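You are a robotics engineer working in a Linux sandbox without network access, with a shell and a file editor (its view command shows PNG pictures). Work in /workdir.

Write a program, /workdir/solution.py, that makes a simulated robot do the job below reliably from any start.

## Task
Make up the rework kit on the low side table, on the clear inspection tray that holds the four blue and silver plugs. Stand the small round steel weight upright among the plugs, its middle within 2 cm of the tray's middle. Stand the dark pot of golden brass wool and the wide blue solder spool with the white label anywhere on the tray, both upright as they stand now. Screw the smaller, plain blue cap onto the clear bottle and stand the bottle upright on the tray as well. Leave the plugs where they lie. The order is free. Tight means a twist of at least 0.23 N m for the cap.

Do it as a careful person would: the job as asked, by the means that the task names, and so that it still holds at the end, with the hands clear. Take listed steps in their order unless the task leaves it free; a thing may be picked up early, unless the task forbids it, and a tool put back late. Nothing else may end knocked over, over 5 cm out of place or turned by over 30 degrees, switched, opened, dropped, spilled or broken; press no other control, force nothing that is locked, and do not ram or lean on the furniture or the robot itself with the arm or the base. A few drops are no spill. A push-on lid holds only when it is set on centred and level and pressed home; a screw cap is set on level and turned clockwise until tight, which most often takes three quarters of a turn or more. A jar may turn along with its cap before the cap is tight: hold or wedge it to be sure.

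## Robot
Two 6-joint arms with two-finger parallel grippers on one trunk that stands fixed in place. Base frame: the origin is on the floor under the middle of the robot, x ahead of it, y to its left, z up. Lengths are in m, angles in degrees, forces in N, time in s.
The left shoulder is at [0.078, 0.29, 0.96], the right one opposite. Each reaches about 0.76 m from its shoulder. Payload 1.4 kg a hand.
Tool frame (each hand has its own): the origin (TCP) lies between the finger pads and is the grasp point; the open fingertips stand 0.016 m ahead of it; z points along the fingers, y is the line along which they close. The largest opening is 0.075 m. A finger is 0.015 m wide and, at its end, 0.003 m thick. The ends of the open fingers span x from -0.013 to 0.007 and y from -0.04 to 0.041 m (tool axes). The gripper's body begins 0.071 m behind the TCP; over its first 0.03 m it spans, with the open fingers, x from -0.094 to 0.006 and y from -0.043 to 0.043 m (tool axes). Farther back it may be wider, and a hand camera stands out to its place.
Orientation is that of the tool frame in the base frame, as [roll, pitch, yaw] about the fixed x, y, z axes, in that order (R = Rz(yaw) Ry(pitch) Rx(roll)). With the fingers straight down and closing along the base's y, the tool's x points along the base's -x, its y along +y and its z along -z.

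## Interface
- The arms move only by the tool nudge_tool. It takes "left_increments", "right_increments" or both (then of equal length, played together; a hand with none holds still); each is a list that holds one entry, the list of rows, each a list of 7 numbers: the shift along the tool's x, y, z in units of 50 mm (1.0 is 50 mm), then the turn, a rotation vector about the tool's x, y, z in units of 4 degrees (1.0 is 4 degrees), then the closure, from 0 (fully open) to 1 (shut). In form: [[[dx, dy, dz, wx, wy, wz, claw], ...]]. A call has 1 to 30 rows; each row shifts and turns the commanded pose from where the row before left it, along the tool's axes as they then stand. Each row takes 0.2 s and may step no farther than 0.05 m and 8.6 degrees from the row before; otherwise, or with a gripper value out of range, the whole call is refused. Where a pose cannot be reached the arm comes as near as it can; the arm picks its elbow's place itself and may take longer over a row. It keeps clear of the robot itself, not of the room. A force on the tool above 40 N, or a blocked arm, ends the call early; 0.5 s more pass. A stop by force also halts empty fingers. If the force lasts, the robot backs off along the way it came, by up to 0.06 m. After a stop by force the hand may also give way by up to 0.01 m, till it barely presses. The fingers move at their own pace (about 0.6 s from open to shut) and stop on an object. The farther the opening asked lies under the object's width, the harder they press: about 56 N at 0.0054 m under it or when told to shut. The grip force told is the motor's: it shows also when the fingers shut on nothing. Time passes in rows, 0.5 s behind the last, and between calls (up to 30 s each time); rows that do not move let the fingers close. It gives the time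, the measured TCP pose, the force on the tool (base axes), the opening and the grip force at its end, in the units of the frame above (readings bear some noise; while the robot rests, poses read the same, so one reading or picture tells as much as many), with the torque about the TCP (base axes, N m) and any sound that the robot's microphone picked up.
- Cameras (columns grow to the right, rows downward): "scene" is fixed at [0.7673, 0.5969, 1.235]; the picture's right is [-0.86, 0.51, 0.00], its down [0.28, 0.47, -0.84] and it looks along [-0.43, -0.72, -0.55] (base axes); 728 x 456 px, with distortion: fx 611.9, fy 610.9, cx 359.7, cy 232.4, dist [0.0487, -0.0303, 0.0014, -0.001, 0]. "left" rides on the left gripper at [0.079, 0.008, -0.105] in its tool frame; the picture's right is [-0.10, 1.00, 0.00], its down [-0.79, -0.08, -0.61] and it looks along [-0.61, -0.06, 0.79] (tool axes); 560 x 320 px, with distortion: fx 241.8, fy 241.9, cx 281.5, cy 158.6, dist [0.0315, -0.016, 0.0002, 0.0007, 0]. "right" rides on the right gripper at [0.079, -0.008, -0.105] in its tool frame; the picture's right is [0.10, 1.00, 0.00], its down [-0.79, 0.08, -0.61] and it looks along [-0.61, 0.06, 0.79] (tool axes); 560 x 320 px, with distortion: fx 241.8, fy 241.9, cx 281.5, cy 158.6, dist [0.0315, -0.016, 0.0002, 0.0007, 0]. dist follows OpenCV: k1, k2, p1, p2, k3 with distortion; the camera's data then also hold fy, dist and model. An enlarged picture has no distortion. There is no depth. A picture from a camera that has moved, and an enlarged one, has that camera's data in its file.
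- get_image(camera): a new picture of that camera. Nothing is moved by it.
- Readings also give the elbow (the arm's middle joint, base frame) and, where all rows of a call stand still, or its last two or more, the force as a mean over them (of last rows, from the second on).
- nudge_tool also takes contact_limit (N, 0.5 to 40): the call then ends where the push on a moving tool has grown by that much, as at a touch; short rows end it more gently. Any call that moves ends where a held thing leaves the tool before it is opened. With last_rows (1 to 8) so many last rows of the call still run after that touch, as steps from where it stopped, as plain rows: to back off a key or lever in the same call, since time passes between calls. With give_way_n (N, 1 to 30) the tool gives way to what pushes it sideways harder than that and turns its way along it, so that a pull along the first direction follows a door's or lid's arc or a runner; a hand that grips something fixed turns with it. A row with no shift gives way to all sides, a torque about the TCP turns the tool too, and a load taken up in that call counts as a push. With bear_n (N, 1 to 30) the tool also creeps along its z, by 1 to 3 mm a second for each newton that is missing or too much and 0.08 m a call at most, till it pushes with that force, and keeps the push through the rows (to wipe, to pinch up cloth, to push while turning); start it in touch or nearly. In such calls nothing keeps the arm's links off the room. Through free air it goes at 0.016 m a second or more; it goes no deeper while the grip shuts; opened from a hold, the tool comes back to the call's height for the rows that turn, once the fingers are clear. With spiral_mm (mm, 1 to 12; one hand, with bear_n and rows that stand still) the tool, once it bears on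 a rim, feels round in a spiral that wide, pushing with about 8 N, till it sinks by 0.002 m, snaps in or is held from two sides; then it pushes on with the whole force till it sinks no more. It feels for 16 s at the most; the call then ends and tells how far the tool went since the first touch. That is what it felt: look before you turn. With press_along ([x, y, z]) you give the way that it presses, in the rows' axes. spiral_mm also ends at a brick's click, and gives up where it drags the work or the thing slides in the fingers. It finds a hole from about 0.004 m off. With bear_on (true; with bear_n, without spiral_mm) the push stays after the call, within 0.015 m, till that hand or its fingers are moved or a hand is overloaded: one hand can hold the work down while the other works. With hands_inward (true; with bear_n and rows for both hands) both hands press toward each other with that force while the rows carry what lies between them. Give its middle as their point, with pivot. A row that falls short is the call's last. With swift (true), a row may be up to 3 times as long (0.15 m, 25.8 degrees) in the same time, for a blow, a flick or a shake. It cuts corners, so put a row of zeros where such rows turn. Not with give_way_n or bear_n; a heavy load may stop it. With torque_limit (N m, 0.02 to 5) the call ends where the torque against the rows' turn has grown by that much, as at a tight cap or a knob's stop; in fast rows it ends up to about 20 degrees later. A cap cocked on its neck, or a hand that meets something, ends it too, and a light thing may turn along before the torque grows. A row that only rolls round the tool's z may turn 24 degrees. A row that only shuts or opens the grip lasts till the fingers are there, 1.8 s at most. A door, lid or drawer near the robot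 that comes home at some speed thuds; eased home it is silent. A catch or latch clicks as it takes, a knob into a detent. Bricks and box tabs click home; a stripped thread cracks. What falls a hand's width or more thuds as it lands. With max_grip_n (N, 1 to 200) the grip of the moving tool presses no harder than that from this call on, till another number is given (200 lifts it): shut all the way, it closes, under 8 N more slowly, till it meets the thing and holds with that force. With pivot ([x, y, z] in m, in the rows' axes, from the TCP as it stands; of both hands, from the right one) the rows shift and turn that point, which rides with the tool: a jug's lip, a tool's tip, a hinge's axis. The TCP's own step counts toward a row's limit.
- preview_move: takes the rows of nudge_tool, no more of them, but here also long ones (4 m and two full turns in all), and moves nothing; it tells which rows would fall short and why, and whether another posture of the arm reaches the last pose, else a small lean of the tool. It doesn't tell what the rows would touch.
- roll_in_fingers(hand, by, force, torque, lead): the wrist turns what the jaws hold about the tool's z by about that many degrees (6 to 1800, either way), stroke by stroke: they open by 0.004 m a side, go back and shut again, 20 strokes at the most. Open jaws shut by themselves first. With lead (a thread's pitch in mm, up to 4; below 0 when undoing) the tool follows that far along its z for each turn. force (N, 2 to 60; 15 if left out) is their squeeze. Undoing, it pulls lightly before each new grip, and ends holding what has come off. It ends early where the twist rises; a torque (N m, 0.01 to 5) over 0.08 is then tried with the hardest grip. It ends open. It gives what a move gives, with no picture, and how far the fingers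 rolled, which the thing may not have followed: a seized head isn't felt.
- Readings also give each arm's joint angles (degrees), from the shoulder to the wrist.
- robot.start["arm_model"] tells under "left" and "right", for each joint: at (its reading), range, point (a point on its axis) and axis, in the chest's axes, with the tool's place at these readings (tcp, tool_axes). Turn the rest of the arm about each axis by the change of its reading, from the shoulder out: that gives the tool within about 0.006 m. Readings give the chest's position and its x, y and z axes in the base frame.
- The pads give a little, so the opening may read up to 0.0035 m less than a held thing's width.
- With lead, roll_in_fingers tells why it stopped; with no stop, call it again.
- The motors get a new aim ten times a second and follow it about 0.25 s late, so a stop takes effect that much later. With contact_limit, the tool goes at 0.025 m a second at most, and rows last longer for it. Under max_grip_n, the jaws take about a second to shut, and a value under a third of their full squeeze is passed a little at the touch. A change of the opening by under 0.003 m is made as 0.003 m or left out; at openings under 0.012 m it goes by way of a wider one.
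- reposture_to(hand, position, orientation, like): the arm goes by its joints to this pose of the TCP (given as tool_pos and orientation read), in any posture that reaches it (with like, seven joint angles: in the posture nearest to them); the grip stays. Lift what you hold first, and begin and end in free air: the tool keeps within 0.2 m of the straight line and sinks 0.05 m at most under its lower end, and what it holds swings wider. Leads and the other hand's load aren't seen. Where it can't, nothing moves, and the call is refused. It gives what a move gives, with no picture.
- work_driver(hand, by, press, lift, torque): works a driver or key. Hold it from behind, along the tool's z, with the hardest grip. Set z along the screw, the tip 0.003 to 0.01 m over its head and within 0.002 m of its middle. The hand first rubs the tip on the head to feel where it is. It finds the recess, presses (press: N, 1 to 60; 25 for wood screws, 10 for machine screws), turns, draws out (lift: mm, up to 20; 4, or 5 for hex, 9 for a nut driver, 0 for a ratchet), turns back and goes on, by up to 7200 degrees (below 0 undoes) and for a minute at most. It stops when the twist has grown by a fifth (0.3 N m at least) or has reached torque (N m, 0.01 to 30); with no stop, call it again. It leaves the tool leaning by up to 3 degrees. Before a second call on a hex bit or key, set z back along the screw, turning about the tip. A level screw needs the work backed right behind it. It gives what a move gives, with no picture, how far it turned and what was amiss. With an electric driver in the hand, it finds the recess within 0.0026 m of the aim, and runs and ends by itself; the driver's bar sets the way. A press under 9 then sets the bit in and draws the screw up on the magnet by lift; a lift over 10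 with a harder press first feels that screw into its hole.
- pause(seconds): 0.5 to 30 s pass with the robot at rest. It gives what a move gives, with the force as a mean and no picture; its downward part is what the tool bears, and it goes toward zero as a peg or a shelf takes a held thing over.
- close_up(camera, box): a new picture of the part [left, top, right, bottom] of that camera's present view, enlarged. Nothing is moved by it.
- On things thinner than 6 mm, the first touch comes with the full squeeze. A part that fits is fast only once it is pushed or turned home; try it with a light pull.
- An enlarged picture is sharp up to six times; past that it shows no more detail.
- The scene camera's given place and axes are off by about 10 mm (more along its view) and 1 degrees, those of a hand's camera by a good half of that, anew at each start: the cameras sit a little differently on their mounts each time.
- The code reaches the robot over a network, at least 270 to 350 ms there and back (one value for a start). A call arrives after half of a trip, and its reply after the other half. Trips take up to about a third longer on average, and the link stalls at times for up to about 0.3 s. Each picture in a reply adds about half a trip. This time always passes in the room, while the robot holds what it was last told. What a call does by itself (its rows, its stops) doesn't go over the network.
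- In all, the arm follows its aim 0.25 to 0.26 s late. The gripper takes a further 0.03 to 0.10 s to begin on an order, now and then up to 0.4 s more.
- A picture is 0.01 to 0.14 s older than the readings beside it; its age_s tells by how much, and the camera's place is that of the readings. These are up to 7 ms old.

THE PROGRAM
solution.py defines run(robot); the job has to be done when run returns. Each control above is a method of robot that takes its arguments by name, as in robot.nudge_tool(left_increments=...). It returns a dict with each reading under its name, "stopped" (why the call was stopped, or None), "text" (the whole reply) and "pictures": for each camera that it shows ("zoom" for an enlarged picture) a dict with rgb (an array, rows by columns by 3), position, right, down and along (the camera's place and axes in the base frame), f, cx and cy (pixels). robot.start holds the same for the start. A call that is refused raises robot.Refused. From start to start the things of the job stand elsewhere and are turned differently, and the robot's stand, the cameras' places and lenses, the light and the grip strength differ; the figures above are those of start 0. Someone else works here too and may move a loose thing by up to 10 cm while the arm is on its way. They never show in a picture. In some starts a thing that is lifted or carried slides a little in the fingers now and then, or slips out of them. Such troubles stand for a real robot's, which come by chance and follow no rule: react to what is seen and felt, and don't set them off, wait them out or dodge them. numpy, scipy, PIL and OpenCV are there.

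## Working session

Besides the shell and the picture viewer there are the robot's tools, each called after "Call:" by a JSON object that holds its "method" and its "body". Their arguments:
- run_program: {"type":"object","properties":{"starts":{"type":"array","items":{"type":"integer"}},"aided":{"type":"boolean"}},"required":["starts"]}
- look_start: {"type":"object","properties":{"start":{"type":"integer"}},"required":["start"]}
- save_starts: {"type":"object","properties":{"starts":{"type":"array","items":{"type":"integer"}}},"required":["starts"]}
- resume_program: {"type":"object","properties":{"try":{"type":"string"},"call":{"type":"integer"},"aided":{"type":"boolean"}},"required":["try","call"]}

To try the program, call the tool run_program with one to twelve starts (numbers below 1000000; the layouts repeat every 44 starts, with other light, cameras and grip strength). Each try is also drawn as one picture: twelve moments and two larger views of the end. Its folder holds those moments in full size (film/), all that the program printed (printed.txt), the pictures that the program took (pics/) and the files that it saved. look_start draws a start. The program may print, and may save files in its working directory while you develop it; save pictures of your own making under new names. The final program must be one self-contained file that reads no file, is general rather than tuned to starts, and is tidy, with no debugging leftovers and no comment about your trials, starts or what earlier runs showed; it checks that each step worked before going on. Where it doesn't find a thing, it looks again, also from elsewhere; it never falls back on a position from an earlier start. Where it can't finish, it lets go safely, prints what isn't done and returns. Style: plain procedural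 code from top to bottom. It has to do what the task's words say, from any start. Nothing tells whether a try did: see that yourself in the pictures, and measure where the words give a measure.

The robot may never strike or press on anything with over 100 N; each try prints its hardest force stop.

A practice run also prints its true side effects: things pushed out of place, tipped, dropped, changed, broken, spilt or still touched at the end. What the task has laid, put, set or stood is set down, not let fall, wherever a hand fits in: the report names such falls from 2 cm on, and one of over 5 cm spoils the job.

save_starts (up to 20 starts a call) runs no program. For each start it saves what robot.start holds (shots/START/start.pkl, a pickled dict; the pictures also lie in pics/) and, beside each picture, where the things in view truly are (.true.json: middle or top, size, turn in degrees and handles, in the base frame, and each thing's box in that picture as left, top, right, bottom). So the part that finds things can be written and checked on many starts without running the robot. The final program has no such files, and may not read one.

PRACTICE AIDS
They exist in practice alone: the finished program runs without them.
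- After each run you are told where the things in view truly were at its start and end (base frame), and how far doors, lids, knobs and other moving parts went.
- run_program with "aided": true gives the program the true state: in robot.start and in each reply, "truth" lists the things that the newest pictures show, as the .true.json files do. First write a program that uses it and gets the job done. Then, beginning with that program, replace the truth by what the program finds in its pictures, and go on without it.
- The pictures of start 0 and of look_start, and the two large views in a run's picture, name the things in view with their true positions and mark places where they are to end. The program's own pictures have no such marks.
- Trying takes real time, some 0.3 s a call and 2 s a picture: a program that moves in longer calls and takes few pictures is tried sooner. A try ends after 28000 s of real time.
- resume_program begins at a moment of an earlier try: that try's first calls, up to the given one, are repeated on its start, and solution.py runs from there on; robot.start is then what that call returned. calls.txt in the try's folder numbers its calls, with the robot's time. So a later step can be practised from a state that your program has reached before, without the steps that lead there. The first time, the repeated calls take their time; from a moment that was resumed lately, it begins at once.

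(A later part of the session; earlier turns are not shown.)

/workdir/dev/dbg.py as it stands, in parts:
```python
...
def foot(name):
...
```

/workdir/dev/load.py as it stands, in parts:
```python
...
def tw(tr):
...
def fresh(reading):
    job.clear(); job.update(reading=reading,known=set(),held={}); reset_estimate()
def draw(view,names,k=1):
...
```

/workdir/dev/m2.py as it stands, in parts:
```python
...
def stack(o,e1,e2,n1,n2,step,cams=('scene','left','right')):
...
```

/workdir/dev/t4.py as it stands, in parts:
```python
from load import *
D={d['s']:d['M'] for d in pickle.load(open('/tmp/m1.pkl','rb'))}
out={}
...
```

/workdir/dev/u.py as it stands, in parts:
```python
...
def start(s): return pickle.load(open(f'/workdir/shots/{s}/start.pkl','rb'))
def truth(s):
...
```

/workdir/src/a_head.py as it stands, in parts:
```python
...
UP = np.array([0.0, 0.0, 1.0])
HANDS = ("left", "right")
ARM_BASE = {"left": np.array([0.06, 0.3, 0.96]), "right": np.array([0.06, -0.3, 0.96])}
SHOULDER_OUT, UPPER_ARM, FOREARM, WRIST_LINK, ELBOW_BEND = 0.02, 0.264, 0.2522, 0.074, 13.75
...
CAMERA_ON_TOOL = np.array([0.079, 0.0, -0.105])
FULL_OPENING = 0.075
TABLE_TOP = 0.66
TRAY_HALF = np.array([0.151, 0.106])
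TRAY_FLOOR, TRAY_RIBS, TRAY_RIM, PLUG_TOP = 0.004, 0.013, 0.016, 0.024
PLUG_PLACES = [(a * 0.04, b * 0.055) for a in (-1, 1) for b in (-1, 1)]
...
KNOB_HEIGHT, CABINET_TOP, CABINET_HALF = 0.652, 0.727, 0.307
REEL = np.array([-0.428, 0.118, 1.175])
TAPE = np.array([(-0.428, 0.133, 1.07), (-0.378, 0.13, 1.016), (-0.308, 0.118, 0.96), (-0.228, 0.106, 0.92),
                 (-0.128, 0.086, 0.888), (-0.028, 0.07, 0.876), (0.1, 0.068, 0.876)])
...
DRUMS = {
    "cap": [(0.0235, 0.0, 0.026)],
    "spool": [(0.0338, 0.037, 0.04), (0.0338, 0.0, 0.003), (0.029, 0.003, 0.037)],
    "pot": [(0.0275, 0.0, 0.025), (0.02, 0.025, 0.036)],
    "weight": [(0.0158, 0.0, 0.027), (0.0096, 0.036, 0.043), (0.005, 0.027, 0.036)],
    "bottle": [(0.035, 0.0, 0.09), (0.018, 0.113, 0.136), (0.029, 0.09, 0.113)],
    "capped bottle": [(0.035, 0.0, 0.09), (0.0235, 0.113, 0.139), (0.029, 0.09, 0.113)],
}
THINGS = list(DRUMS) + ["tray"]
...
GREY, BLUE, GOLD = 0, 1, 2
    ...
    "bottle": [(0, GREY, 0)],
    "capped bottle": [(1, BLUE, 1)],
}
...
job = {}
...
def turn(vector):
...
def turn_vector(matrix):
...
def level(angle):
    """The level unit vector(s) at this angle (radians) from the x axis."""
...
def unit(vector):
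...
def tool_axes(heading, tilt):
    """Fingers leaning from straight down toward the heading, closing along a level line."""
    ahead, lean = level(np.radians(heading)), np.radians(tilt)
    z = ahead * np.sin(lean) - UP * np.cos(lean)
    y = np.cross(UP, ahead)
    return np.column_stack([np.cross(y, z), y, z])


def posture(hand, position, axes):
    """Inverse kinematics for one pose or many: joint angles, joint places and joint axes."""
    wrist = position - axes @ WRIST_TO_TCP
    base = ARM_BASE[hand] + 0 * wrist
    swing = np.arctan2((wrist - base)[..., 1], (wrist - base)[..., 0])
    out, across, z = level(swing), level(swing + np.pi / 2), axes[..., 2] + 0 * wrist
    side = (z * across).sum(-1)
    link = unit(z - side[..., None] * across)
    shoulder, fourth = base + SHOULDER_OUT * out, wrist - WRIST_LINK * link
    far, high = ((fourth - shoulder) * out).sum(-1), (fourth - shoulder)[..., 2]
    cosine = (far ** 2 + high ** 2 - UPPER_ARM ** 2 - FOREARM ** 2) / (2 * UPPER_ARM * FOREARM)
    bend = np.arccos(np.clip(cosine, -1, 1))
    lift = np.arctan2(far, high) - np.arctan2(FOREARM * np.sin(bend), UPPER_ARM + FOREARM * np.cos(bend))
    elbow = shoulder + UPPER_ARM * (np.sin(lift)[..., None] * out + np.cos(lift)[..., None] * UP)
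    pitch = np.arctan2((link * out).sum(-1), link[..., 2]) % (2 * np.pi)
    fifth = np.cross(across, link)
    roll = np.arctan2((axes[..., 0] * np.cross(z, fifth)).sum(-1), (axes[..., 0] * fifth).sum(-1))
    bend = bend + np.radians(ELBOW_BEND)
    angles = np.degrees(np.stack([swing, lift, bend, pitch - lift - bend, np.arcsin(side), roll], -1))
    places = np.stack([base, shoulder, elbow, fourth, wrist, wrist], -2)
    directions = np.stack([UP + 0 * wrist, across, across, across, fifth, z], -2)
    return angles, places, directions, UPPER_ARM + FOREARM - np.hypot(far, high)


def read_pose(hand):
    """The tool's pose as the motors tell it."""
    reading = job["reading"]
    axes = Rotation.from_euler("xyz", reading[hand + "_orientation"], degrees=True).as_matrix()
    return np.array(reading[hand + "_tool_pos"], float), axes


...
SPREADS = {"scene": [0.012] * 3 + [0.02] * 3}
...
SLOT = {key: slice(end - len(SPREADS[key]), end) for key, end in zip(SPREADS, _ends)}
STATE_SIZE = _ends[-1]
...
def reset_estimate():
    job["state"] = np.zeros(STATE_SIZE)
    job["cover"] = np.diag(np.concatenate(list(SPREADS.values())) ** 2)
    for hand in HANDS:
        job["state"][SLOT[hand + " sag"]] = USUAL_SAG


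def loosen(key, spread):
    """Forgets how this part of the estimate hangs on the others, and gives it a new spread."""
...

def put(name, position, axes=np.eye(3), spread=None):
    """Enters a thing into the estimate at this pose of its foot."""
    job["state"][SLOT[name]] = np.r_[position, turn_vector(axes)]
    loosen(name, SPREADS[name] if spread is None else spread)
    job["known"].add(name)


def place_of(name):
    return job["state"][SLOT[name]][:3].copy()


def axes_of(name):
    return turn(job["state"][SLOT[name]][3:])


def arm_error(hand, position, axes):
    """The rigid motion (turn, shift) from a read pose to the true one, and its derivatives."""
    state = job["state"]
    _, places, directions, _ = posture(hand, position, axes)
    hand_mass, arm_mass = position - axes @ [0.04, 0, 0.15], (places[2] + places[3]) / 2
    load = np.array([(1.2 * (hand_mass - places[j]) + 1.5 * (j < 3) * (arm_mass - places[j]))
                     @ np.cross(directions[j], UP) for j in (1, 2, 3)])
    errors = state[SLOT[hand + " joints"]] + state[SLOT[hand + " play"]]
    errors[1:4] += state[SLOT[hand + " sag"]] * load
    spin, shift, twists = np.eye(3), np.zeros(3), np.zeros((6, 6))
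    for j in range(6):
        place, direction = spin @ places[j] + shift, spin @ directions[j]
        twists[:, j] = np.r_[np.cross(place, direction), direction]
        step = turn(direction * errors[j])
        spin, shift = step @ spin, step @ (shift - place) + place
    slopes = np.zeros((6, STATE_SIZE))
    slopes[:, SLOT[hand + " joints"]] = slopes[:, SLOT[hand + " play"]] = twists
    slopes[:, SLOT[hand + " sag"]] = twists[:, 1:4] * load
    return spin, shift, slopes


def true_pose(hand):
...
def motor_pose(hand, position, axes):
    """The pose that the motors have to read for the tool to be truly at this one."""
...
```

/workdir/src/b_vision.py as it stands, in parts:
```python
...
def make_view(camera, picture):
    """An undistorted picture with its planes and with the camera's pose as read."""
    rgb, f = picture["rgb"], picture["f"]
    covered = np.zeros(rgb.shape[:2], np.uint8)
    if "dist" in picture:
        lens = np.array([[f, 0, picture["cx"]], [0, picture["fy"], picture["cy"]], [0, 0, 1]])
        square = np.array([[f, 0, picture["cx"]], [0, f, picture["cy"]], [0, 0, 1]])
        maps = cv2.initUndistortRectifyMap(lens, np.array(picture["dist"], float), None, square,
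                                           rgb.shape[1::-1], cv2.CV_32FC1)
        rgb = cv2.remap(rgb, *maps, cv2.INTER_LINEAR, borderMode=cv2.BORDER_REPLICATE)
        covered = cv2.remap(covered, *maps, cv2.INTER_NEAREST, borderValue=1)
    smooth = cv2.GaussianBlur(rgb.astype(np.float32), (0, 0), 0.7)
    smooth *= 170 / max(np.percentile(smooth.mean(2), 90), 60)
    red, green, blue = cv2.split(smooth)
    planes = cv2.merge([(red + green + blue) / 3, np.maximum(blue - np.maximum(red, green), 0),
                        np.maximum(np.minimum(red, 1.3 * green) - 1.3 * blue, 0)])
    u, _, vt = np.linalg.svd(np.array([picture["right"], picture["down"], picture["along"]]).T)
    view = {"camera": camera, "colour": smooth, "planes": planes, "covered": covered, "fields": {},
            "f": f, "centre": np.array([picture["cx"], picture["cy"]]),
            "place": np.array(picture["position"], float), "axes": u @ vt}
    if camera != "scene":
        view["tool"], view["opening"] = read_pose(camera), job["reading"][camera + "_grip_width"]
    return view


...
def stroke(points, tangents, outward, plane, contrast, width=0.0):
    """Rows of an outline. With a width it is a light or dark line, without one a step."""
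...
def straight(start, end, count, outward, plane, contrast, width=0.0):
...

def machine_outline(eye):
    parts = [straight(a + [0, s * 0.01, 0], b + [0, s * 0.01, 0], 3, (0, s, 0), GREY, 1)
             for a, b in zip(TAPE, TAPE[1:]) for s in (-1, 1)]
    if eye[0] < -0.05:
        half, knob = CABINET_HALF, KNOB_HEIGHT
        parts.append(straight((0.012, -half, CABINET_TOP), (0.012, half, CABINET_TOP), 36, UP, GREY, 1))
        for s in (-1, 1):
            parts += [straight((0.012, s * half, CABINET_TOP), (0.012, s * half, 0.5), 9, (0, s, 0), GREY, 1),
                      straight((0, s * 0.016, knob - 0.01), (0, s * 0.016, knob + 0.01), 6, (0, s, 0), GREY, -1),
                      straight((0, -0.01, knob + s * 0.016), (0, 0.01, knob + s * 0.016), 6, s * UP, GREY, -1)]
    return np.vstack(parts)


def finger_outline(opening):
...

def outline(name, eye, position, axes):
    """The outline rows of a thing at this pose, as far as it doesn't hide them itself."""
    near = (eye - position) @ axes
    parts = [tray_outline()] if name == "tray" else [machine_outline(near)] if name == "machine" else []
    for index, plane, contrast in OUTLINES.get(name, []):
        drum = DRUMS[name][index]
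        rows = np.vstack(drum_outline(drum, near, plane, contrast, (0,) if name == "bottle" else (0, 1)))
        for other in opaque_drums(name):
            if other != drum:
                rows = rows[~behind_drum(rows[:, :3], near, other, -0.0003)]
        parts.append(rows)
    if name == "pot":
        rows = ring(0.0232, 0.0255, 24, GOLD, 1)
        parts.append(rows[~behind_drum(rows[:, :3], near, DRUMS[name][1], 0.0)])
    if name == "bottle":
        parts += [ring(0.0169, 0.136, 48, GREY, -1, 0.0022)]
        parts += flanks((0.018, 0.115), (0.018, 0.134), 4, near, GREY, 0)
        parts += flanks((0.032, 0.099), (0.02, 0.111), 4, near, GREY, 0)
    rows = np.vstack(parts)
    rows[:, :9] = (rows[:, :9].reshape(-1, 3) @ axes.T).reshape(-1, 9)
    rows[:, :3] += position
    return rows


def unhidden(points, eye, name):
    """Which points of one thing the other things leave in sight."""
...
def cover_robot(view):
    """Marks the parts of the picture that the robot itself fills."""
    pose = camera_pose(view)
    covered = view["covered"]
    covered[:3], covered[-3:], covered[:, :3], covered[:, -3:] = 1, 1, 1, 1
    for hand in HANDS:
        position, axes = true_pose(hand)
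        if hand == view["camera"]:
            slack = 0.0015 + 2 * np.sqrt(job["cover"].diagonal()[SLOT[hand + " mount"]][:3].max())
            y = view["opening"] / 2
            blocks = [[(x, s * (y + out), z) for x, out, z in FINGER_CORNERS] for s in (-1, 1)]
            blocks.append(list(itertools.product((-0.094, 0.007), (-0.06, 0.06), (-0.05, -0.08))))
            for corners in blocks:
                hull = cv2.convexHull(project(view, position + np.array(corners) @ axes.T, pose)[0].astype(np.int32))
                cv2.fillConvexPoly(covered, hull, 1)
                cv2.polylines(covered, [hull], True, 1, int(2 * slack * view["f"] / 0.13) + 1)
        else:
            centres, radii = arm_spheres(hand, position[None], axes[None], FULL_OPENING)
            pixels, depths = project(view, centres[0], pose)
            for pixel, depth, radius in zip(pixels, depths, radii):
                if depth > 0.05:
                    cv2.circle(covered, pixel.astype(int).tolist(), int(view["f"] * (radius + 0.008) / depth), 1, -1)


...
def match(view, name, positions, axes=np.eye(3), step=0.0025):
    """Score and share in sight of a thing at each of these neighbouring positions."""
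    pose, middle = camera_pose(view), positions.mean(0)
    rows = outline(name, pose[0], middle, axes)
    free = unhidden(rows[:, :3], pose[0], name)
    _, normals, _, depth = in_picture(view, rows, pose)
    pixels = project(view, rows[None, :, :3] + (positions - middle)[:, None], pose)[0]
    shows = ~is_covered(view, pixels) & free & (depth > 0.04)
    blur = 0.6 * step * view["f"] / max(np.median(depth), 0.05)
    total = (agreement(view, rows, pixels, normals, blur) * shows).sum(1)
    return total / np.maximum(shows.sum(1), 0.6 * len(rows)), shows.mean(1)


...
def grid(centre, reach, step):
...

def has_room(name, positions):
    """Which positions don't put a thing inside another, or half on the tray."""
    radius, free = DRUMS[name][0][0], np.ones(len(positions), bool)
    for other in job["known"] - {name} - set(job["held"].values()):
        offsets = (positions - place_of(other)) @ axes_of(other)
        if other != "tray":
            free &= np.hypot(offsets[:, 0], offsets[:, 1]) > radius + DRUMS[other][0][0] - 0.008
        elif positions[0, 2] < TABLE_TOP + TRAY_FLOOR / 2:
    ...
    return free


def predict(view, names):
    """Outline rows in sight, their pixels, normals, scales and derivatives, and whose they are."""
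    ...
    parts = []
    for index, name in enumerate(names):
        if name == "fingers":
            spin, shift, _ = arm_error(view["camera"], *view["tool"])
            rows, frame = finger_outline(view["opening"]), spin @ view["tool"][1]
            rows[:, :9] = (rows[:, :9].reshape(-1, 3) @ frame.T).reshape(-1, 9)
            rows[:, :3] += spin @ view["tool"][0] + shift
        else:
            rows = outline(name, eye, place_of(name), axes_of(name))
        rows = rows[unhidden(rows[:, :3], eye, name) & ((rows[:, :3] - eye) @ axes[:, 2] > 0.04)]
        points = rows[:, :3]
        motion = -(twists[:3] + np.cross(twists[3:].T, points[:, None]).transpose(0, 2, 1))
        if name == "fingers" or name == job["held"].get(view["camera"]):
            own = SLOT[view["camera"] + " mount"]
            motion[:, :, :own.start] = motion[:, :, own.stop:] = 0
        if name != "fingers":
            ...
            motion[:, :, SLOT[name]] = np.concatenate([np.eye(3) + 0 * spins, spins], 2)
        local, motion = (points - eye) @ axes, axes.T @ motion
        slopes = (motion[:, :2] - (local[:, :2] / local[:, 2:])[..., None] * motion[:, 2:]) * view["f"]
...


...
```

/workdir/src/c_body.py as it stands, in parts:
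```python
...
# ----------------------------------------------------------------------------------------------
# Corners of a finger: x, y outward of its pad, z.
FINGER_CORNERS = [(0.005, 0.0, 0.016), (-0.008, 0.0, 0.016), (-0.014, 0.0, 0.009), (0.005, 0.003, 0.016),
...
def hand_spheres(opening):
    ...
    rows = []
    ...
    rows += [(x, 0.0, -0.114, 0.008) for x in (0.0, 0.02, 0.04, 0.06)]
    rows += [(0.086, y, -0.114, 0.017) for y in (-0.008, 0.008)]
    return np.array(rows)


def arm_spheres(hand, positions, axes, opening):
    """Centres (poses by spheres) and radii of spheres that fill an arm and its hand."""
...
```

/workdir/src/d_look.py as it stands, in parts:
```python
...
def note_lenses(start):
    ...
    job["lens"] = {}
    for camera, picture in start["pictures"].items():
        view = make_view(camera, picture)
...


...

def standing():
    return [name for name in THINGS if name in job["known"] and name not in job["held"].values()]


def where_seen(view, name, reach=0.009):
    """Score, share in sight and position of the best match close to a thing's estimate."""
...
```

```bash
cd /workdir; python - <<'EOF'
p='src/a_head.py'; s=open(p).read()
s=s.replace('''    ahead, lean = level(np.radians(heading)), np.radians(tilt)
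    z = ahead * np.sin(lean) - UP * np.cos(lean)
    y = np.cross(UP, ahead)
    return np.column_stack([np.cross(y, z), y, z])
''','''    ahead, lean = level(np.radians(heading)), np.radians(np.asarray(tilt, float))[..., None]
    z = ahead * np.sin(lean) - UP * np.cos(lean)
    y = np.cross(UP, ahead)
    return np.stack([np.cross(y, z), y, z], -1)


def pose_of(way):
    """A way is a tool pose with level jaws, as x, y, z, heading and tilt."""
    return way[..., :3], tool_axes(way[..., 3], way[..., 4])


def way_of(position, axes):
    ahead = np.cross(axes[:, 1], UP)
    return np.r_[position, np.degrees([np.arctan2(ahead[1], ahead[0]), np.arctan2(axes[:, 2] @ ahead, -axes[2, 2])])]


def raised(way, height):
    return way + np.array([0, 0, height, 0, 0])


def bearing(hand, points):
    offset = points[..., :3] - ARM_BASE[hand]
    return np.degrees(np.arctan2(offset[..., 1], offset[..., 0]))


def other_hand(hand):
    return HANDS[1 - HANDS.index(hand)]
''')
s=s.replace("pitch - lift - bend, np.arcsin(side), roll]","pitch - lift - bend, -np.arcsin(side), roll]")
s=s.replace("    return angles, places, directions, UPPER_ARM + FOREARM - np.hypot(far, high)","    return angles, places, directions")
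s=s.replace("_, places, directions, _ = posture","_, places, directions = posture")
s=s.replace('''def put(name, position, axes=np.eye(3), spread=None):
    """Enters a thing into the estimate at this pose of its foot."""
    job["state"][SLOT[name]] = np.r_[position, turn_vector(axes)]
    loosen(name, SPREADS[name] if spread is None else spread)
    job["known"].add(name)


def place_of(name):
    return job["state"][SLOT[name]][:3].copy()


def axes_of(name):
    return turn(job["state"][SLOT[name]][3:])
''','''def widen(key, spread):
    job["cover"][SLOT[key], SLOT[key]] += np.diag(np.square(spread))


def frame_of(name):
    """The frame in which a thing's pose is kept: the tool's while it is held, else the base's."""
    return true_pose(job["held"][name]) if name in job["held"] else (np.zeros(3), np.eye(3))


def put(name, position, axes=np.eye(3), spread=None):
    """Enters a thing into the estimate at this pose of its foot."""
    origin, frame = frame_of(name)
    job["state"][SLOT[name]] = np.r_[(position - origin) @ frame, np.zeros(3)]
    job["axes"][name] = frame.T @ axes
    loosen(name, SPREADS[name] if spread is None else spread)
    job["known"].add(name)


def own_pose(name):
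    state = job["state"][SLOT[name]]
    return state[:3].copy(), turn(state[3:]) @ job["axes"][name]


def place_of(name):
    origin, frame = frame_of(name)
    return origin + frame @ own_pose(name)[0]


def axes_of(name):
    return frame_of(name)[1] @ own_pose(name)[1]


def standing():
    return [name for name in THINGS if name in job["known"] and name not in job["held"]]


def load_of(hand):
    return [name for name, holder in job["held"].items() if holder == hand]
''')
s=s.replace('''    job["state"] = np.zeros(STATE_SIZE)
''','''    job.update(state=np.zeros(STATE_SIZE), axes={}, known=set(), held={})
''')
s=s.replace('(0.0235, 0.113, 0.139), (0.029','(0.0235, 0.119, 0.145), (0.029')
s=s.replace('"capped bottle": [(1, BLUE, 1)],','"capped bottle": [(0, GREY, 0), (1, BLUE, 1)],')
open(p,'w').write(s)

p='src/b_vision.py'; s=open(p).read()
s=s.replace('''    parts = [straight(a + [0, s * 0.01, 0], b + [0, s * 0.01, 0], 3, (0, s, 0), GREY, 1)
             for a, b in zip(TAPE, TAPE[1:]) for s in (-1, 1)]
    if eye[0] < -0.05:
        half, knob = CABINET_HALF, KNOB_HEIGHT
        parts.append(straight((0.012, -half, CABINET_TOP), (0.012, half, CABINET_TOP), 36, UP, GREY, 1))
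        for s in (-1, 1):
            parts += [straight((0.012, s * half, CABINET_TOP), (0.012, s * half, 0.5), 9, (0, s, 0), GREY, 1),
                      straight((0, s * 0.016, knob - 0.01), (0, s * 0.016, knob + 0.01), 6, (0, s, 0), GREY, -1),
                      straight((0, -0.01, knob + s * 0.016), (0, 0.01, knob + s * 0.016), 6, s * UP, GREY, -1)]
''','''    half, knob = CABINET_HALF, KNOB_HEIGHT
    parts = [straight((0.012, -half, CABINET_TOP), (0.012, half, CABINET_TOP), 36, UP, GREY, 1)]
    for s in (-1, 1):
        parts += [straight((0.012, s * half, CABINET_TOP), (0.012, s * half, 0.5), 9, (0, s, 0), GREY, 1),
                  straight((0, s * 0.016, knob - 0.01), (0, s * 0.016, knob + 0.01), 6, (0, s, 0), GREY, -1),
                  straight((0, -0.01, knob + s * 0.016), (0, 0.01, knob + s * 0.016), 6, s * UP, GREY, -1)]
''')
s=s.replace("def machine_outline(eye):","def machine_outline():").replace("machine_outline(near)","machine_outline()")
s=s.replace('''    free = unhidden(rows[:, :3], pose[0], name)
    _, normals''','''    free = unhidden(rows[:, :3], pose[0], name) & (name != "machine" or (middle - pose[0]) @ axes[:, 0] > 0.05)
    _, normals''')
s=s.replace('(0,) if name == "bottle" else (0, 1)','(0,) if "bottle" in name and index == 0 else (0, 1)')
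s=s.replace('set(job["held"].values())','set(job["held"])')
s=s.replace("(-0.05, -0.08))))","(-0.057, -0.08))))")
a=s.index("        if name == \"fingers\":\n            spin"); b=s.index("        local, motion =")
s=s[:a]+'''        if name == "fingers":
            hand, rows = view["camera"], placed(finger_outline(view["opening"]), *true_pose(view["camera"]))
        else:
            hand, rows = job["held"].get(name), outline(name, eye, place_of(name), axes_of(name))
        rows = rows[unhidden(rows[:, :3], eye, name) & ((rows[:, :3] - eye) @ axes[:, 2] > 0.04)]
        points = rows[:, :3]
        relative = (arm_error(hand, *read_pose(hand))[2] if hand else 0) - twists
        motion = relative[:3] + np.cross(relative[3:].T, points[:, None]).transpose(0, 2, 1)
        if name != "fingers":
            frame = frame_of(name)[1]
            spins = np.cross(frame.T, (points - place_of(name))[:, None]).transpose(0, 2, 1)
            motion[:, :, SLOT[name]] = np.concatenate([frame + 0 * spins, spins], 2)
'''+s[b:]
s=s.replace('''    rows = np.vstack(parts)
    rows[:, :9] = (rows[:, :9].reshape(-1, 3) @ axes.T).reshape(-1, 9)
    rows[:, :3] += position
    return rows
''','''    return placed(np.vstack(parts), position, axes)
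''')
s=s.replace('''def outline(name,''','''def placed(rows, position, axes):
    rows[:, :9] = (rows[:, :9].reshape(-1, 3) @ axes.T).reshape(-1, 9)
    rows[:, :3] += position
    return rows


def outline(name,''')
open(p,'w').write(s)
p='src/c_body.py'; s=open(p).read()
s=s.replace("_, places, directions, _ = posture","_, places, directions = posture")
s=s.replace("rows += [(0.086, y, -0.114, 0.017) for y in (-0.008, 0.008)]","rows += [(0.086, y, -0.114, 0.02) for y in (-0.008, 0.008)]")
s+='''

def block(low, high, margin, origin=np.zeros(3), axes=np.eye(3), is_round=False):
    """An obstacle: a box, or a cylinder along its z, and the margin to keep from it."""
    low, high = np.array(low, float), np.array(high, float)
    return origin + axes @ (low + high) / 2, axes, (high - low) / 2, margin, is_round


def machine_blocks():
    origin, axes = job["machine"]
    blocks = [block(low, high, 0.018, origin, axes) for low, high in (
        ((0.0, -0.32, 0.0), (1.0, 0.32, 0.74)), ((0.04, -0.32, 0.0), (1.0, 0.32, 1.5)),
        ((-0.11, 0.03, 0.83), (0.1, 0.11, 0.885)), ((-0.47, 0.165, 1.13), (0.1, 0.26, 1.45)),
        ((-0.15, 0.165, 0.95), (0.1, 0.26, 1.45)))]
    hub = origin + axes @ REEL, axes @ turn([-np.pi / 2, 0, 0])
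    blocks += [block((-r, -r, near), (r, r, 0.045), 0.018, *hub, True) for r, near in ((0.105, -0.02), (0.015, -0.09))]
    for a, b in zip(TAPE, TAPE[1:]):
        along = unit(b - a)
        across = unit(np.cross(UP, along))
        frame = axes @ np.column_stack([along, across, np.cross(along, across)])
        blocks.append(block((0, -0.012, -0.002), (np.linalg.norm(b - a), 0.012, 0.002), 0.018, origin + axes @ a, frame))
    return blocks


def tray_blocks():
    pose, (a, b) = (place_of("tray"), axes_of("tray")), TRAY_HALF
    blocks = [block((-a, -b, 0), (a, b, TRAY_FLOOR), 0.002, *pose),
              block((-a, -0.002, 0), (a, 0.002, TRAY_RIBS), 0.002, *pose),
              block((-0.002, -b, 0), (0.002, b, TRAY_RIBS), 0.002, *pose)]
    for s in (-1, 1):
        blocks += [block((-a, s * (b - 0.0025) - 0.0025, 0), (a, s * (b - 0.0025) + 0.0025, TRAY_RIM), 0.003, *pose),
                   block((s * (a - 0.0025) - 0.0025, -b, 0), (s * (a - 0.0025) + 0.0025, b, TRAY_RIM), 0.003, *pose)]
    return blocks + [block((x - 0.0095, y - 0.025, 0), (x + 0.0095, y + 0.025, PLUG_TOP), 0.005, *pose)
                     for x, y in PLUG_PLACES]


def obstacles(ignore):
    """The table, the robot's stand, the machine and the things. Unfound things may stand anywhere."""
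    is_lost = job["lost"] - set(ignore)
    floor = TABLE_TOP + max([DRUMS[name][1][2] if "bottle" in name else 0.05 for name in is_lost], default=0)
    blocks = [block((0.2, -1, 0), (1.5, 1, floor), 0.002), block((-0.13, -0.435, 0.79), (0.16, 0.435, 0.86), 0.012),
              block((-0.1, -0.1, 0), (0.11, 0.1, 0.8), 0.012), block((-0.07, -0.035, 0.8), (0.02, 0.035, 1.6), 0.012)]
    blocks += machine_blocks() + (tray_blocks() if "tray" in job["known"] else [])
    for name in set(standing()) - set(ignore) - {"tray"}:
        blocks += [block((-r, -r, low), (r, r, high), 0.006, place_of(name), axes_of(name), True)
                   for r, low, high in DRUMS[name]]
    return blocks


def load_spheres(name):
    """Spheres, in the tool's frame, that fill a held thing."""
    position, axes = own_pose(name)
    radius, _, top = DRUMS[name][0]
    rows = [(*((radius - 0.006) * n + z * UP), 0.006) for n in level(np.arange(8) * np.pi / 4)
            for z in np.arange(0.006, top, 0.025)]
    return np.array([(*(position + axes @ row[:3]), row[3]) for row in rows])


def sphere_gaps(centres, radii, others, other_radii):
    """The least gap between each pose's spheres and one other set of spheres."""
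    square = (centres ** 2).sum(-1)[..., None] + (others ** 2).sum(-1) - 2 * centres @ others.T
    return (np.sqrt(np.maximum(square, 0)) - radii[..., None] - other_radii).min((-1, -2))


def room(hand, ways, opening, ignore=(), extra=0.0, in_transit=False):
    """For each way the tightest clearance, in units of its margin: under 1 it is too tight."""
    positions, axes = pose_of(ways.reshape(-1, 5))
    angles = posture(hand, positions, axes)[0]
    result = (np.minimum(angles - JOINT_RANGES[0], JOINT_RANGES[1] - angles) / JOINT_MARGINS).min(1)
    chosen = np.flatnonzero(result > 0)
    centres, radii = arm_spheres(hand, positions[chosen], axes[chosen], opening)
    for name in load_of(hand) if in_transit else []:
        rows = load_spheres(name)
        centres = np.hstack([centres, positions[chosen, None] + rows[:, :3] @ axes[chosen].transpose(0, 2, 1)])
        radii = np.r_[radii, rows[:, 3]]
    radii = radii + (extra + 0 * ways[..., 0]).reshape(-1, 1)[chosen]
    ratios = np.full(radii.shape, AMPLE_ROOM)
    for middle, frame, half, margin, is_round in obstacles(ignore):
        reach = abs(frame) @ half + AMPLE_ROOM * margin
        near = abs(centres[..., 2] - middle[2]) < reach[2] + radii
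        over = abs((centres[near] - middle) @ frame)
        over = (np.column_stack([np.hypot(over[:, 0], over[:, 1]), over[:, 2]]) - half[1:]) if is_round else over - half
        gaps = np.linalg.norm(np.maximum(over, 0), axis=1) + np.minimum(over.max(1), 0) - radii[near]
        ratios[near] = np.minimum(ratios[near], gaps / margin)
    result[chosen] = np.minimum(result[chosen], ratios.min(1))
    if in_transit:
        position, frame = true_pose(other_hand(hand))
        others, other_radii = arm_spheres(other_hand(hand), position[None], frame[None], FULL_OPENING)
        gaps = sphere_gaps(centres.astype(np.float32), radii.astype(np.float32), others[0].astype(np.float32),
                           other_radii.astype(np.float32))
        result[chosen] = np.minimum(result[chosen], gaps / 0.01)
    return result.reshape(ways.shape[:-1])
'''
s=s.replace('''# Corners of a finger''','''JOINT_RANGES = np.array([[-110, -88, ELBOW_BEND, -88, -88, -118], [110, 118, 175, 88, 88, 118]])
JOINT_MARGINS = np.array([5, 5, 10, 6, 6, 7])
AMPLE_ROOM = 2.5

# Corners of a finger''')
open(p,'w').write(s)
p='src/d_look.py'; s=open(p).read()
a=s.index("def standing():"); b=s.index("def where_seen"); s=s[:a]+s[b:]
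open(p,'w').write(s)
EOF
git init -q . 2>/dev/null; cat > .gitignore <<'EOF'
runs/
shots/
pics/
start0/
__pycache__/
*.pkl
EOF
mv src/d_look.py src/f_look.py
cat > src/d_plan.py <<'EOF'


# ----------------------------------------------------------------------------------------------
# Planning
# ----------------------------------------------------------------------------------------------
# Where a thing is gripped: the height over its foot, and its width there.
GRIPS = {"weight": (0.021, 0.0316), "pot": (0.021, 0.055), "spool": (0.028, 0.0676), "cap": (0.021, 0.047),
         "bottle": (0.131, 0.036), "capped bottle": (0.137, 0.047)}
BODY_GRIP_HEIGHT, NECK_TOP, CAP_SEAT = 0.072, 0.136, 0.12
TILTS = np.array([0, 15, 30, 40, 46, 52, 57, 62, 70, 80.0])
SKEWS = np.array([-80, -60, -42, -26, -12, 0, 12, 26, 42, 60, 80.0])
HOVER = 0.055


def opening_for(name):
    return min(GRIPS[name][1] + 0.02, FULL_OPENING)


def ways_at(hand, points, tilts, skews):
    """The ways at each point, tilt and skew from the arm's own bearing."""
    ways = np.zeros((len(points), len(tilts), len(skews), 5))
    ways[..., :3], ways[..., 4] = points[:, None, None], tilts[:, None]
    ways[..., 3] = bearing(hand, points)[:, None, None] + skews
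    return ways


def column_room(hand, ways, opening, ignore):
    """The room for coming straight down to each way."""
    result = room(hand, ways, opening, ignore)
    for lift in (HOVER + 0.02, HOVER / 2):
        fine = result > 1
        result[fine] = np.minimum(result[fine], room(hand, raised(ways[fine], lift), opening, ignore))
    return result


def best_ways(hand, name, feet, ignore):
    """For a thing standing at each foot and for each tilt: the best grip's merit, and its way."""
    ways = ways_at(hand, feet + GRIPS[name][0] * UP, TILTS, SKEWS)
    rooms = column_room(hand, ways, opening_for(name), ignore)
    merits = np.where(rooms < 1, -np.inf, rooms - abs(SKEWS) / 150 - TILTS[:, None] / 200)
    best = merits.argmax(2)[..., None]
    return np.take_along_axis(merits, best, 2)[..., 0], np.take_along_axis(ways, best[..., None], 2)[:, :, 0]


def plan_carry(name, goals, costs, ignore=()):
    """The best carry to one of the goals, or else to a spot where the thing can be gripped anew.

    Returns the hand, the ways to take and to set down, and the goal's number (None for such a spot).
    """
    ignore, barred = (name, *ignore), job["barred"].get(name, [])
    here = {hand: best_ways(hand, name, place_of(name)[None], (name,)) for hand in HANDS}
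    there = {hand: best_ways(hand, name, goals, ignore) for hand in HANDS}
    for hand, tilt in barred:
        here[hand][0][:, TILTS == tilt] -= 1.5

    def carries(ends, worth):
        for hand in HANDS:
            merits = np.minimum(np.minimum(here[hand][0], ends[hand][0]), worth[0]) + worth[1]
            merits += (here[hand][0] + ends[hand][0]) / 10
            goal, tilt = np.unravel_index(merits.argmax(), merits.shape)
            yield merits[goal, tilt], hand, here[hand][1][0, tilt], ends[hand][1][goal, tilt], goal

    direct = max(carries(there, (np.inf, -costs[:, None])), key=lambda carry: carry[0])
    spots = free_spots(name)
    if direct[0] > 0.9 or not len(spots):
        return direct[1:] if direct[0] > -np.inf else None
    midway = {hand: best_ways(hand, name, spots, (name,)) for hand in HANDS}
    onward = np.max([np.minimum(midway[hand][0], (there[hand][0] - costs[:, None]).max(0)).max(1) for hand in HANDS], 0)
    distances = np.linalg.norm(spots - place_of(name), axis=1)
    relay = max(carries(midway, (onward[:, None], -0.5 - distances[:, None])), key=lambda carry: carry[0])
    if max(direct[0], relay[0]) == -np.inf:
        return None
    return direct[1:] if direct[0] >= relay[0] else (*relay[1:4], None)


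def free_spots(name):
    """Free places on the table, inside the span of the tray and of where things have stood."""
    corners = place_of("tray") + np.array([(a, b, 0) for a in (-1, 1) for b in (-1, 1)]) * [*TRAY_HALF, 0] @ axes_of("tray").T
    hull = cv2.convexHull(np.float32([*corners, *job["table points"]])[:, :2])
    spots = grid(np.array([0.5, 0.0, TABLE_TOP]), 0.4, 0.025)
    spots = spots[[cv2.pointPolygonTest(hull, spot[:2].tolist(), True) > DRUMS[name][0][0] - 0.022 for spot in spots]]
    return spots[has_room(name, spots, 0.025)]


def tray_spots(name):
    """Places in the tray's frame where a thing is to stand, and what each costs."""
    if name == "weight":
        return np.array([[0, 0, TRAY_RIBS]]), np.zeros(1)
    slack = 0.041 - DRUMS[name][0][0]
    shifts = grid(np.zeros(3), slack, slack)
    spots = np.vstack([shifts + [a * 0.098, b * 0.0515, TRAY_FLOOR] for a in (-1, 1) for b in (-1, 1)])
    costs = np.tile(np.linalg.norm(shifts, axis=1) / slack / 4, 4)
    free = has_room(name, on_tray(spots), 0.005)
    return spots[free], costs[free]


def on_tray(spots):
    return place_of("tray") + spots @ axes_of("tray").T


def plan_hold(foot, capper):
    """How one hand holds the bottle's body at this foot while the other turns the cap.

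    Returns the merit, the holder's way and the capper's ways at the start and end of a stroke.
    """
    holder, ignore = other_hand(capper), ("bottle", "capped bottle", "cap")
    holds = ways_at(holder, (foot + BODY_GRIP_HEIGHT * UP)[None], np.array([68, 72, 76.0]), SKEWS[2:-2]).reshape(-1, 5)
    turns = ways_at(capper, (foot + (CAP_SEAT + 0.02) * UP)[None], np.zeros(1), np.arange(110, -111, -10.0))[0, 0]
    hold_rooms, turn_rooms = column_room(holder, holds, FULL_OPENING, ignore), column_room(capper, turns, 0.065, ignore)
    centres, radii = arm_spheres(capper, *pose_of(turns), 0.065)
    best = (-np.inf, None, None, None)
    for hold, hold_room in zip(holds[hold_rooms > 1], hold_rooms[hold_rooms > 1]):
        others, other_radii = arm_spheres(holder, *pose_of(hold[None]), FULL_OPENING)
        rooms = np.minimum(np.minimum(turn_rooms, hold_room), sphere_gaps(centres, radii, others[0], other_radii) / 0.007)
        for steps in (4, 6, 8):
            windows = np.lib.stride_tricks.sliding_window_view(rooms, steps + 1).min(1)
            first = (windows - abs(np.arange(len(windows)) - len(windows) / 2) / 100).argmax()
            if windows[first] > 1 and windows[first] + steps / 10 > best[0]:
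                best = (windows[first] + steps / 10, hold, turns[first], turns[first + steps])
    return best


def capping_spots():
    """Free spots where the bottle can be capped, and what each costs."""
    spots = free_spots("capped bottle" if "capped bottle" in job["known"] else "bottle")
    merits = np.array([max(plan_hold(spot, hand)[0] for hand in HANDS) for spot in spots])
    return spots[merits > 0], 3.3 - merits[merits > 0]


def to_polar(hand, way):
    swing = bearing(hand, way)
    return np.array([swing, np.linalg.norm((way[:3] - ARM_BASE[hand])[:2]), way[2], way[3] - swing, way[4]])


def from_polar(hand, polar):
    places = ARM_BASE[hand] + polar[..., 1:2] * level(np.radians(polar[..., 0]))
    return np.stack([places[..., 0], places[..., 1], polar[..., 2], polar[..., 0] + polar[..., 3], polar[..., 4]], -1)


def plan_route(hand, goal):
    """A clear way from where the hand is to the goal, as legs of ways, or None."""
    ends = np.array([way_of(*true_pose(hand)), goal])
    opening, polar = job["reading"][hand + "_grip_width"], np.array([to_polar(hand, way) for way in ends])
    needed = np.minimum(room(hand, ends, opening, in_transit=True) - 0.1, 1)
    random = np.random.default_rng(len(job["reading"]["text"]))
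    for attempt in range(6):
        if attempt == 0:
            vias = np.array([np.where([0, 1, 1, 0, 0], np.clip(polar, [0, 0, z, 0, 0], [0, far, 9, 0, 0]), polar)
                             for z in np.arange(0.74, 1.0, 0.03) for far in (9, 0.5, 0.42, 0.34)])
        else:
            shares = np.sort(random.uniform(-0.2, 1.2, (150, 2, 1)).clip(0, 1), axis=1)
            vias = polar[0] + shares * (polar[1] - polar[0]) + [0, -0.03, 0.03, 0, 0]
            vias += random.standard_normal((150, 2, 5)) * [8, 0.06, 0.04, 8, 0 if load_of(hand) else 12]
        corners = np.concatenate([polar[:1] + 0 * vias[:, :1], vias, polar[1:] + 0 * vias[:, :1]], 1)
        legs = from_polar(hand, np.linspace(corners[:, :-1], corners[:, 1:], 13, axis=2))
        steps = np.linalg.norm(np.diff(legs.reshape(len(legs), -1, 5), axis=1) * [1, 1, 1, 0.002, 0.002], axis=2)
        gone = np.hstack([np.zeros((len(legs), 1)), steps.cumsum(1)])
        left = gone[:, -1:] - gone
        rooms = room(hand, legs.reshape(len(legs), -1, 5), opening, (), np.clip(np.minimum(gone, left) / 4 - 0.002, 0, 0.014), True)
        clear = (rooms >= np.minimum(np.minimum(needed[0] + gone * 10, needed[1] + left * 10), 1)).all(1)
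        if clear.any():
            costs = gone[:, -1] - 0.15 * rooms.mean(1) + steps.max(1) + 9 * ~clear
            return legs[costs.argmin()]
    return None


def parking_way(hand):
    """A place beside the robot where an idle hand is out of the way."""
    side = 1 if hand == "left" else -1
    ways = from_polar(hand, np.array([(side * swing, radius, z, 0, 15) for swing in range(0, 71, 10)
                                      for radius in (0.2, 0.25) for z in (0.92, 0.96)]))
    return ways[(room(hand, ways, FULL_OPENING, extra=0.01) - abs(side * ways[:, 3] - 45) / 100).argmax()]


def viewing_ways(hand, point):
    """Ways from which the hand's camera has this point in sight, the best first."""
    ways = ways_at(hand, np.tile(point, (4, 1)), np.arange(0, 46, 15.0), SKEWS[2:-2])
    sight = unit(np.array([0.035, 0, 0]) - CAMERA_ON_TOOL)
    distances = np.array([0.26, 0.31, 0.37, 0.44])[:, None, None]
    ways[..., :3] -= (pose_of(ways)[1] @ (CAMERA_ON_TOOL + distances[..., None] * sight)[..., None])[..., 0]
    rooms = room(hand, ways, FULL_OPENING, extra=0.02)
    merits = rooms / 4 - 4 * distances - abs(SKEWS[2:-2]) / 200 - ways[..., 4] / 100
    return ways[rooms > 1][np.argsort(-merits[rooms > 1])]
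EOF
python - <<'EOF'
p='/workdir/src/b_vision.py'; s=open(p).read()
a=s.index("def has_room"); b=s.index("def predict")
s=s[:a]+'''def has_room(name, positions, gap=-0.01):
    """Which positions leave this gap between a thing and the others; on the table, also the tray."""
    radius, free = DRUMS[name][0][0], np.ones(len(positions), bool)
    for other in set(standing()) - {name}:
        offsets = (positions - place_of(other)) @ axes_of(other)
        if other != "tray":
            free &= np.hypot(offsets[:, 0], offsets[:, 1]) > radius + DRUMS[other][0][0] + gap
        else:
            outside = (abs(offsets[:, :2]) - TRAY_HALF).max(1)
            free &= (outside > radius + gap) | (positions[:, 2] > TABLE_TOP + TRAY_FLOOR / 2)
    return free


'''+s[b:]
open(p,'w').write(s)
p='/workdir/dev/load.py'; s=open(p).read()
s=s.replace("job.update(reading=reading,known=set(),held={})","job.update(reading=reading,lost=set(),barred={})")
open(p,'w').write(s)
EOF
cd dev; cat > p1.py <<'EOF'
from load import *
D={d['s']:d['M'] for d in pickle.load(open('/tmp/m1.pkl','rb'))}
REELS={1:(735,85),2:(735,85),14:(735,85),15:(685,130),17:(685,235),19:(635,85),20:(534,144),21:(635,80),25:(785,135),27:(785,135),29:(735,80),31:(735,80),32:(735,190),33:(635,85),37:(790,335),43:(785,135),4:(635,30),9:(635,30),23:(537,85),28:(537,85),30:(635,30)}
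def setpose(h,way):
    p,R=motor_pose(h,*pose_of(way)); job['reading'][h+'_tool_pos']=p; job['reading'][h+'_orientation']=Rotation.from_matrix(R).as_euler('xyz',degrees=True)
def go(h,way):
    r=plan_route(h,way); setpose(h,way); return '' if r is not None else ' NOROUTE(%s)'%h
def carry(name,goals,costs,ignore=()):
    out=''
    for k in range(3):
        plan=plan_carry(name,goals,costs,ignore)
        if plan is None: return out+' %s:NONE'%name
        h,a,b,g=plan; o=other_hand(h); out+=go(o,parking_way(o)); job['reading'][h+'_grip_width']=opening_for(name)
        ra=column_room(h,a[None],opening_for(name),(name,))[0]; rb=column_room(h,b[None],opening_for(name),(name,*ignore))[0]
        out+=go(h,raised(a,HOVER)); setpose(h,a); p=place_of(name); job['held'][name]=h; put(name,p); setpose(h,raised(a,HOVER)); job['reading'][h+'_grip_width']=GRIPS[name][1]
        out+=go(h,raised(b,HOVER)); setpose(h,b); p=place_of(name); del job['held'][name]; put(name,p); setpose(h,raised(b,HOVER))
        out+=' %s%s:%s%d(%.1f,%.1f)'%(name[:2] if name!='capped bottle' else 'CB','*' if g is None else '',h[0],a[4],ra,rb)
        if g is not None: return out
    return out+' LOOP'
for s in (range(int(sys.argv[1]),44,2) if len(sys.argv)==2 else map(int,sys.argv[2:])):
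    d=start(s); T=tw(truth(s)); fresh({k:v for k,v in d.items() if k!='pictures'}); t=time.time()
    for n,(p,yaw) in T.items(): put(n,p,turn(UP*np.radians(yaw)) if n=='tray' else np.eye(3))
    job['table points']=[T[n][0] for n in T]
    R=turn(UP*(np.radians(T['cap'][1])+np.pi)); reel=D[s][0] if D[s] else np.r_[REELS[s],0]/1e3
    job['machine']=(reel-R@(REEL*[1,1,0]),R); out=''
    for n in('weight','spool','pot'):
        sp,c=tray_spots(n); out+=carry(n,on_tray(sp),c)
    m=max(plan_hold(place_of('bottle'),h)[0] for h in HANDS)
    if m<2.0:
        sp,c=capping_spots(); out+=' [%d]'%len(sp)
        if len(sp): out+=carry('bottle',sp,c)
    out+=carry('cap',(place_of('bottle')+CAP_SEAT*UP)[None],np.zeros(1),('bottle',))
    put('capped bottle',place_of('bottle')); job['known']-={'cap','bottle'}
    (m,hold,a,b),h=max(((plan_hold(place_of('capped bottle'),h),h) for h in HANDS),key=lambda x:x[0][0])
    if hold is None: out+=' NOHOLD'
    else:
        o=other_hand(h); out+=' cap-%s %.1f t%d sk%d %d..%d'%(h[0],m,hold[4],hold[3]-bearing(o,hold),a[3]-bearing(h,a),b[3]-bearing(h,b))
        job['reading'][o+'_grip_width']=.075
        out+=go(h,parking_way(h))+go(o,raised(hold,HOVER+.03)); setpose(o,hold); out+=go(h,raised(a,.04))+go(h,parking_way(h)); setpose(o,raised(hold,HOVER+.03))
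    sp,c=tray_spots('capped bottle'); out+=carry('capped bottle',on_tray(sp),c)
    print(s,out,'%.0fs'%(time.time()-t),flush=True)
EOF
export OMP_NUM_THREADS=1 OPENBLAS_NUM_THREADS=1; timeout 500 python p1.py 0 0 3 4 6
```

```text
Traceback (most recent call last):
  File "/workdir/dev/p1.py", line 27, in <module>
    sp,c=tray_spots(n); out+=carry(n,on_tray(sp),c)
                             ~~~~~^^^^^^^^^^^^^^^^^
  File "/workdir/dev/p1.py", line 11, in carry
    plan=plan_carry(name,goals,costs,ignore)
  File "/tmp/all.py", line 843, in plan_carry
    spots = free_spots(name)
  File "/tmp/all.py", line 858, in free_spots
    hull = cv2.convexHull(np.float32([*corners, *job["table points"]])[:, :2])
cv2.error: OpenCV(4.12.0) /io/opencv/modules/imgproc/src/convhull.cpp:143: error: (-215:Assertion failed) total >= 0 && (depth == CV_32F || depth == CV_32S) in function 'convexHull'
```

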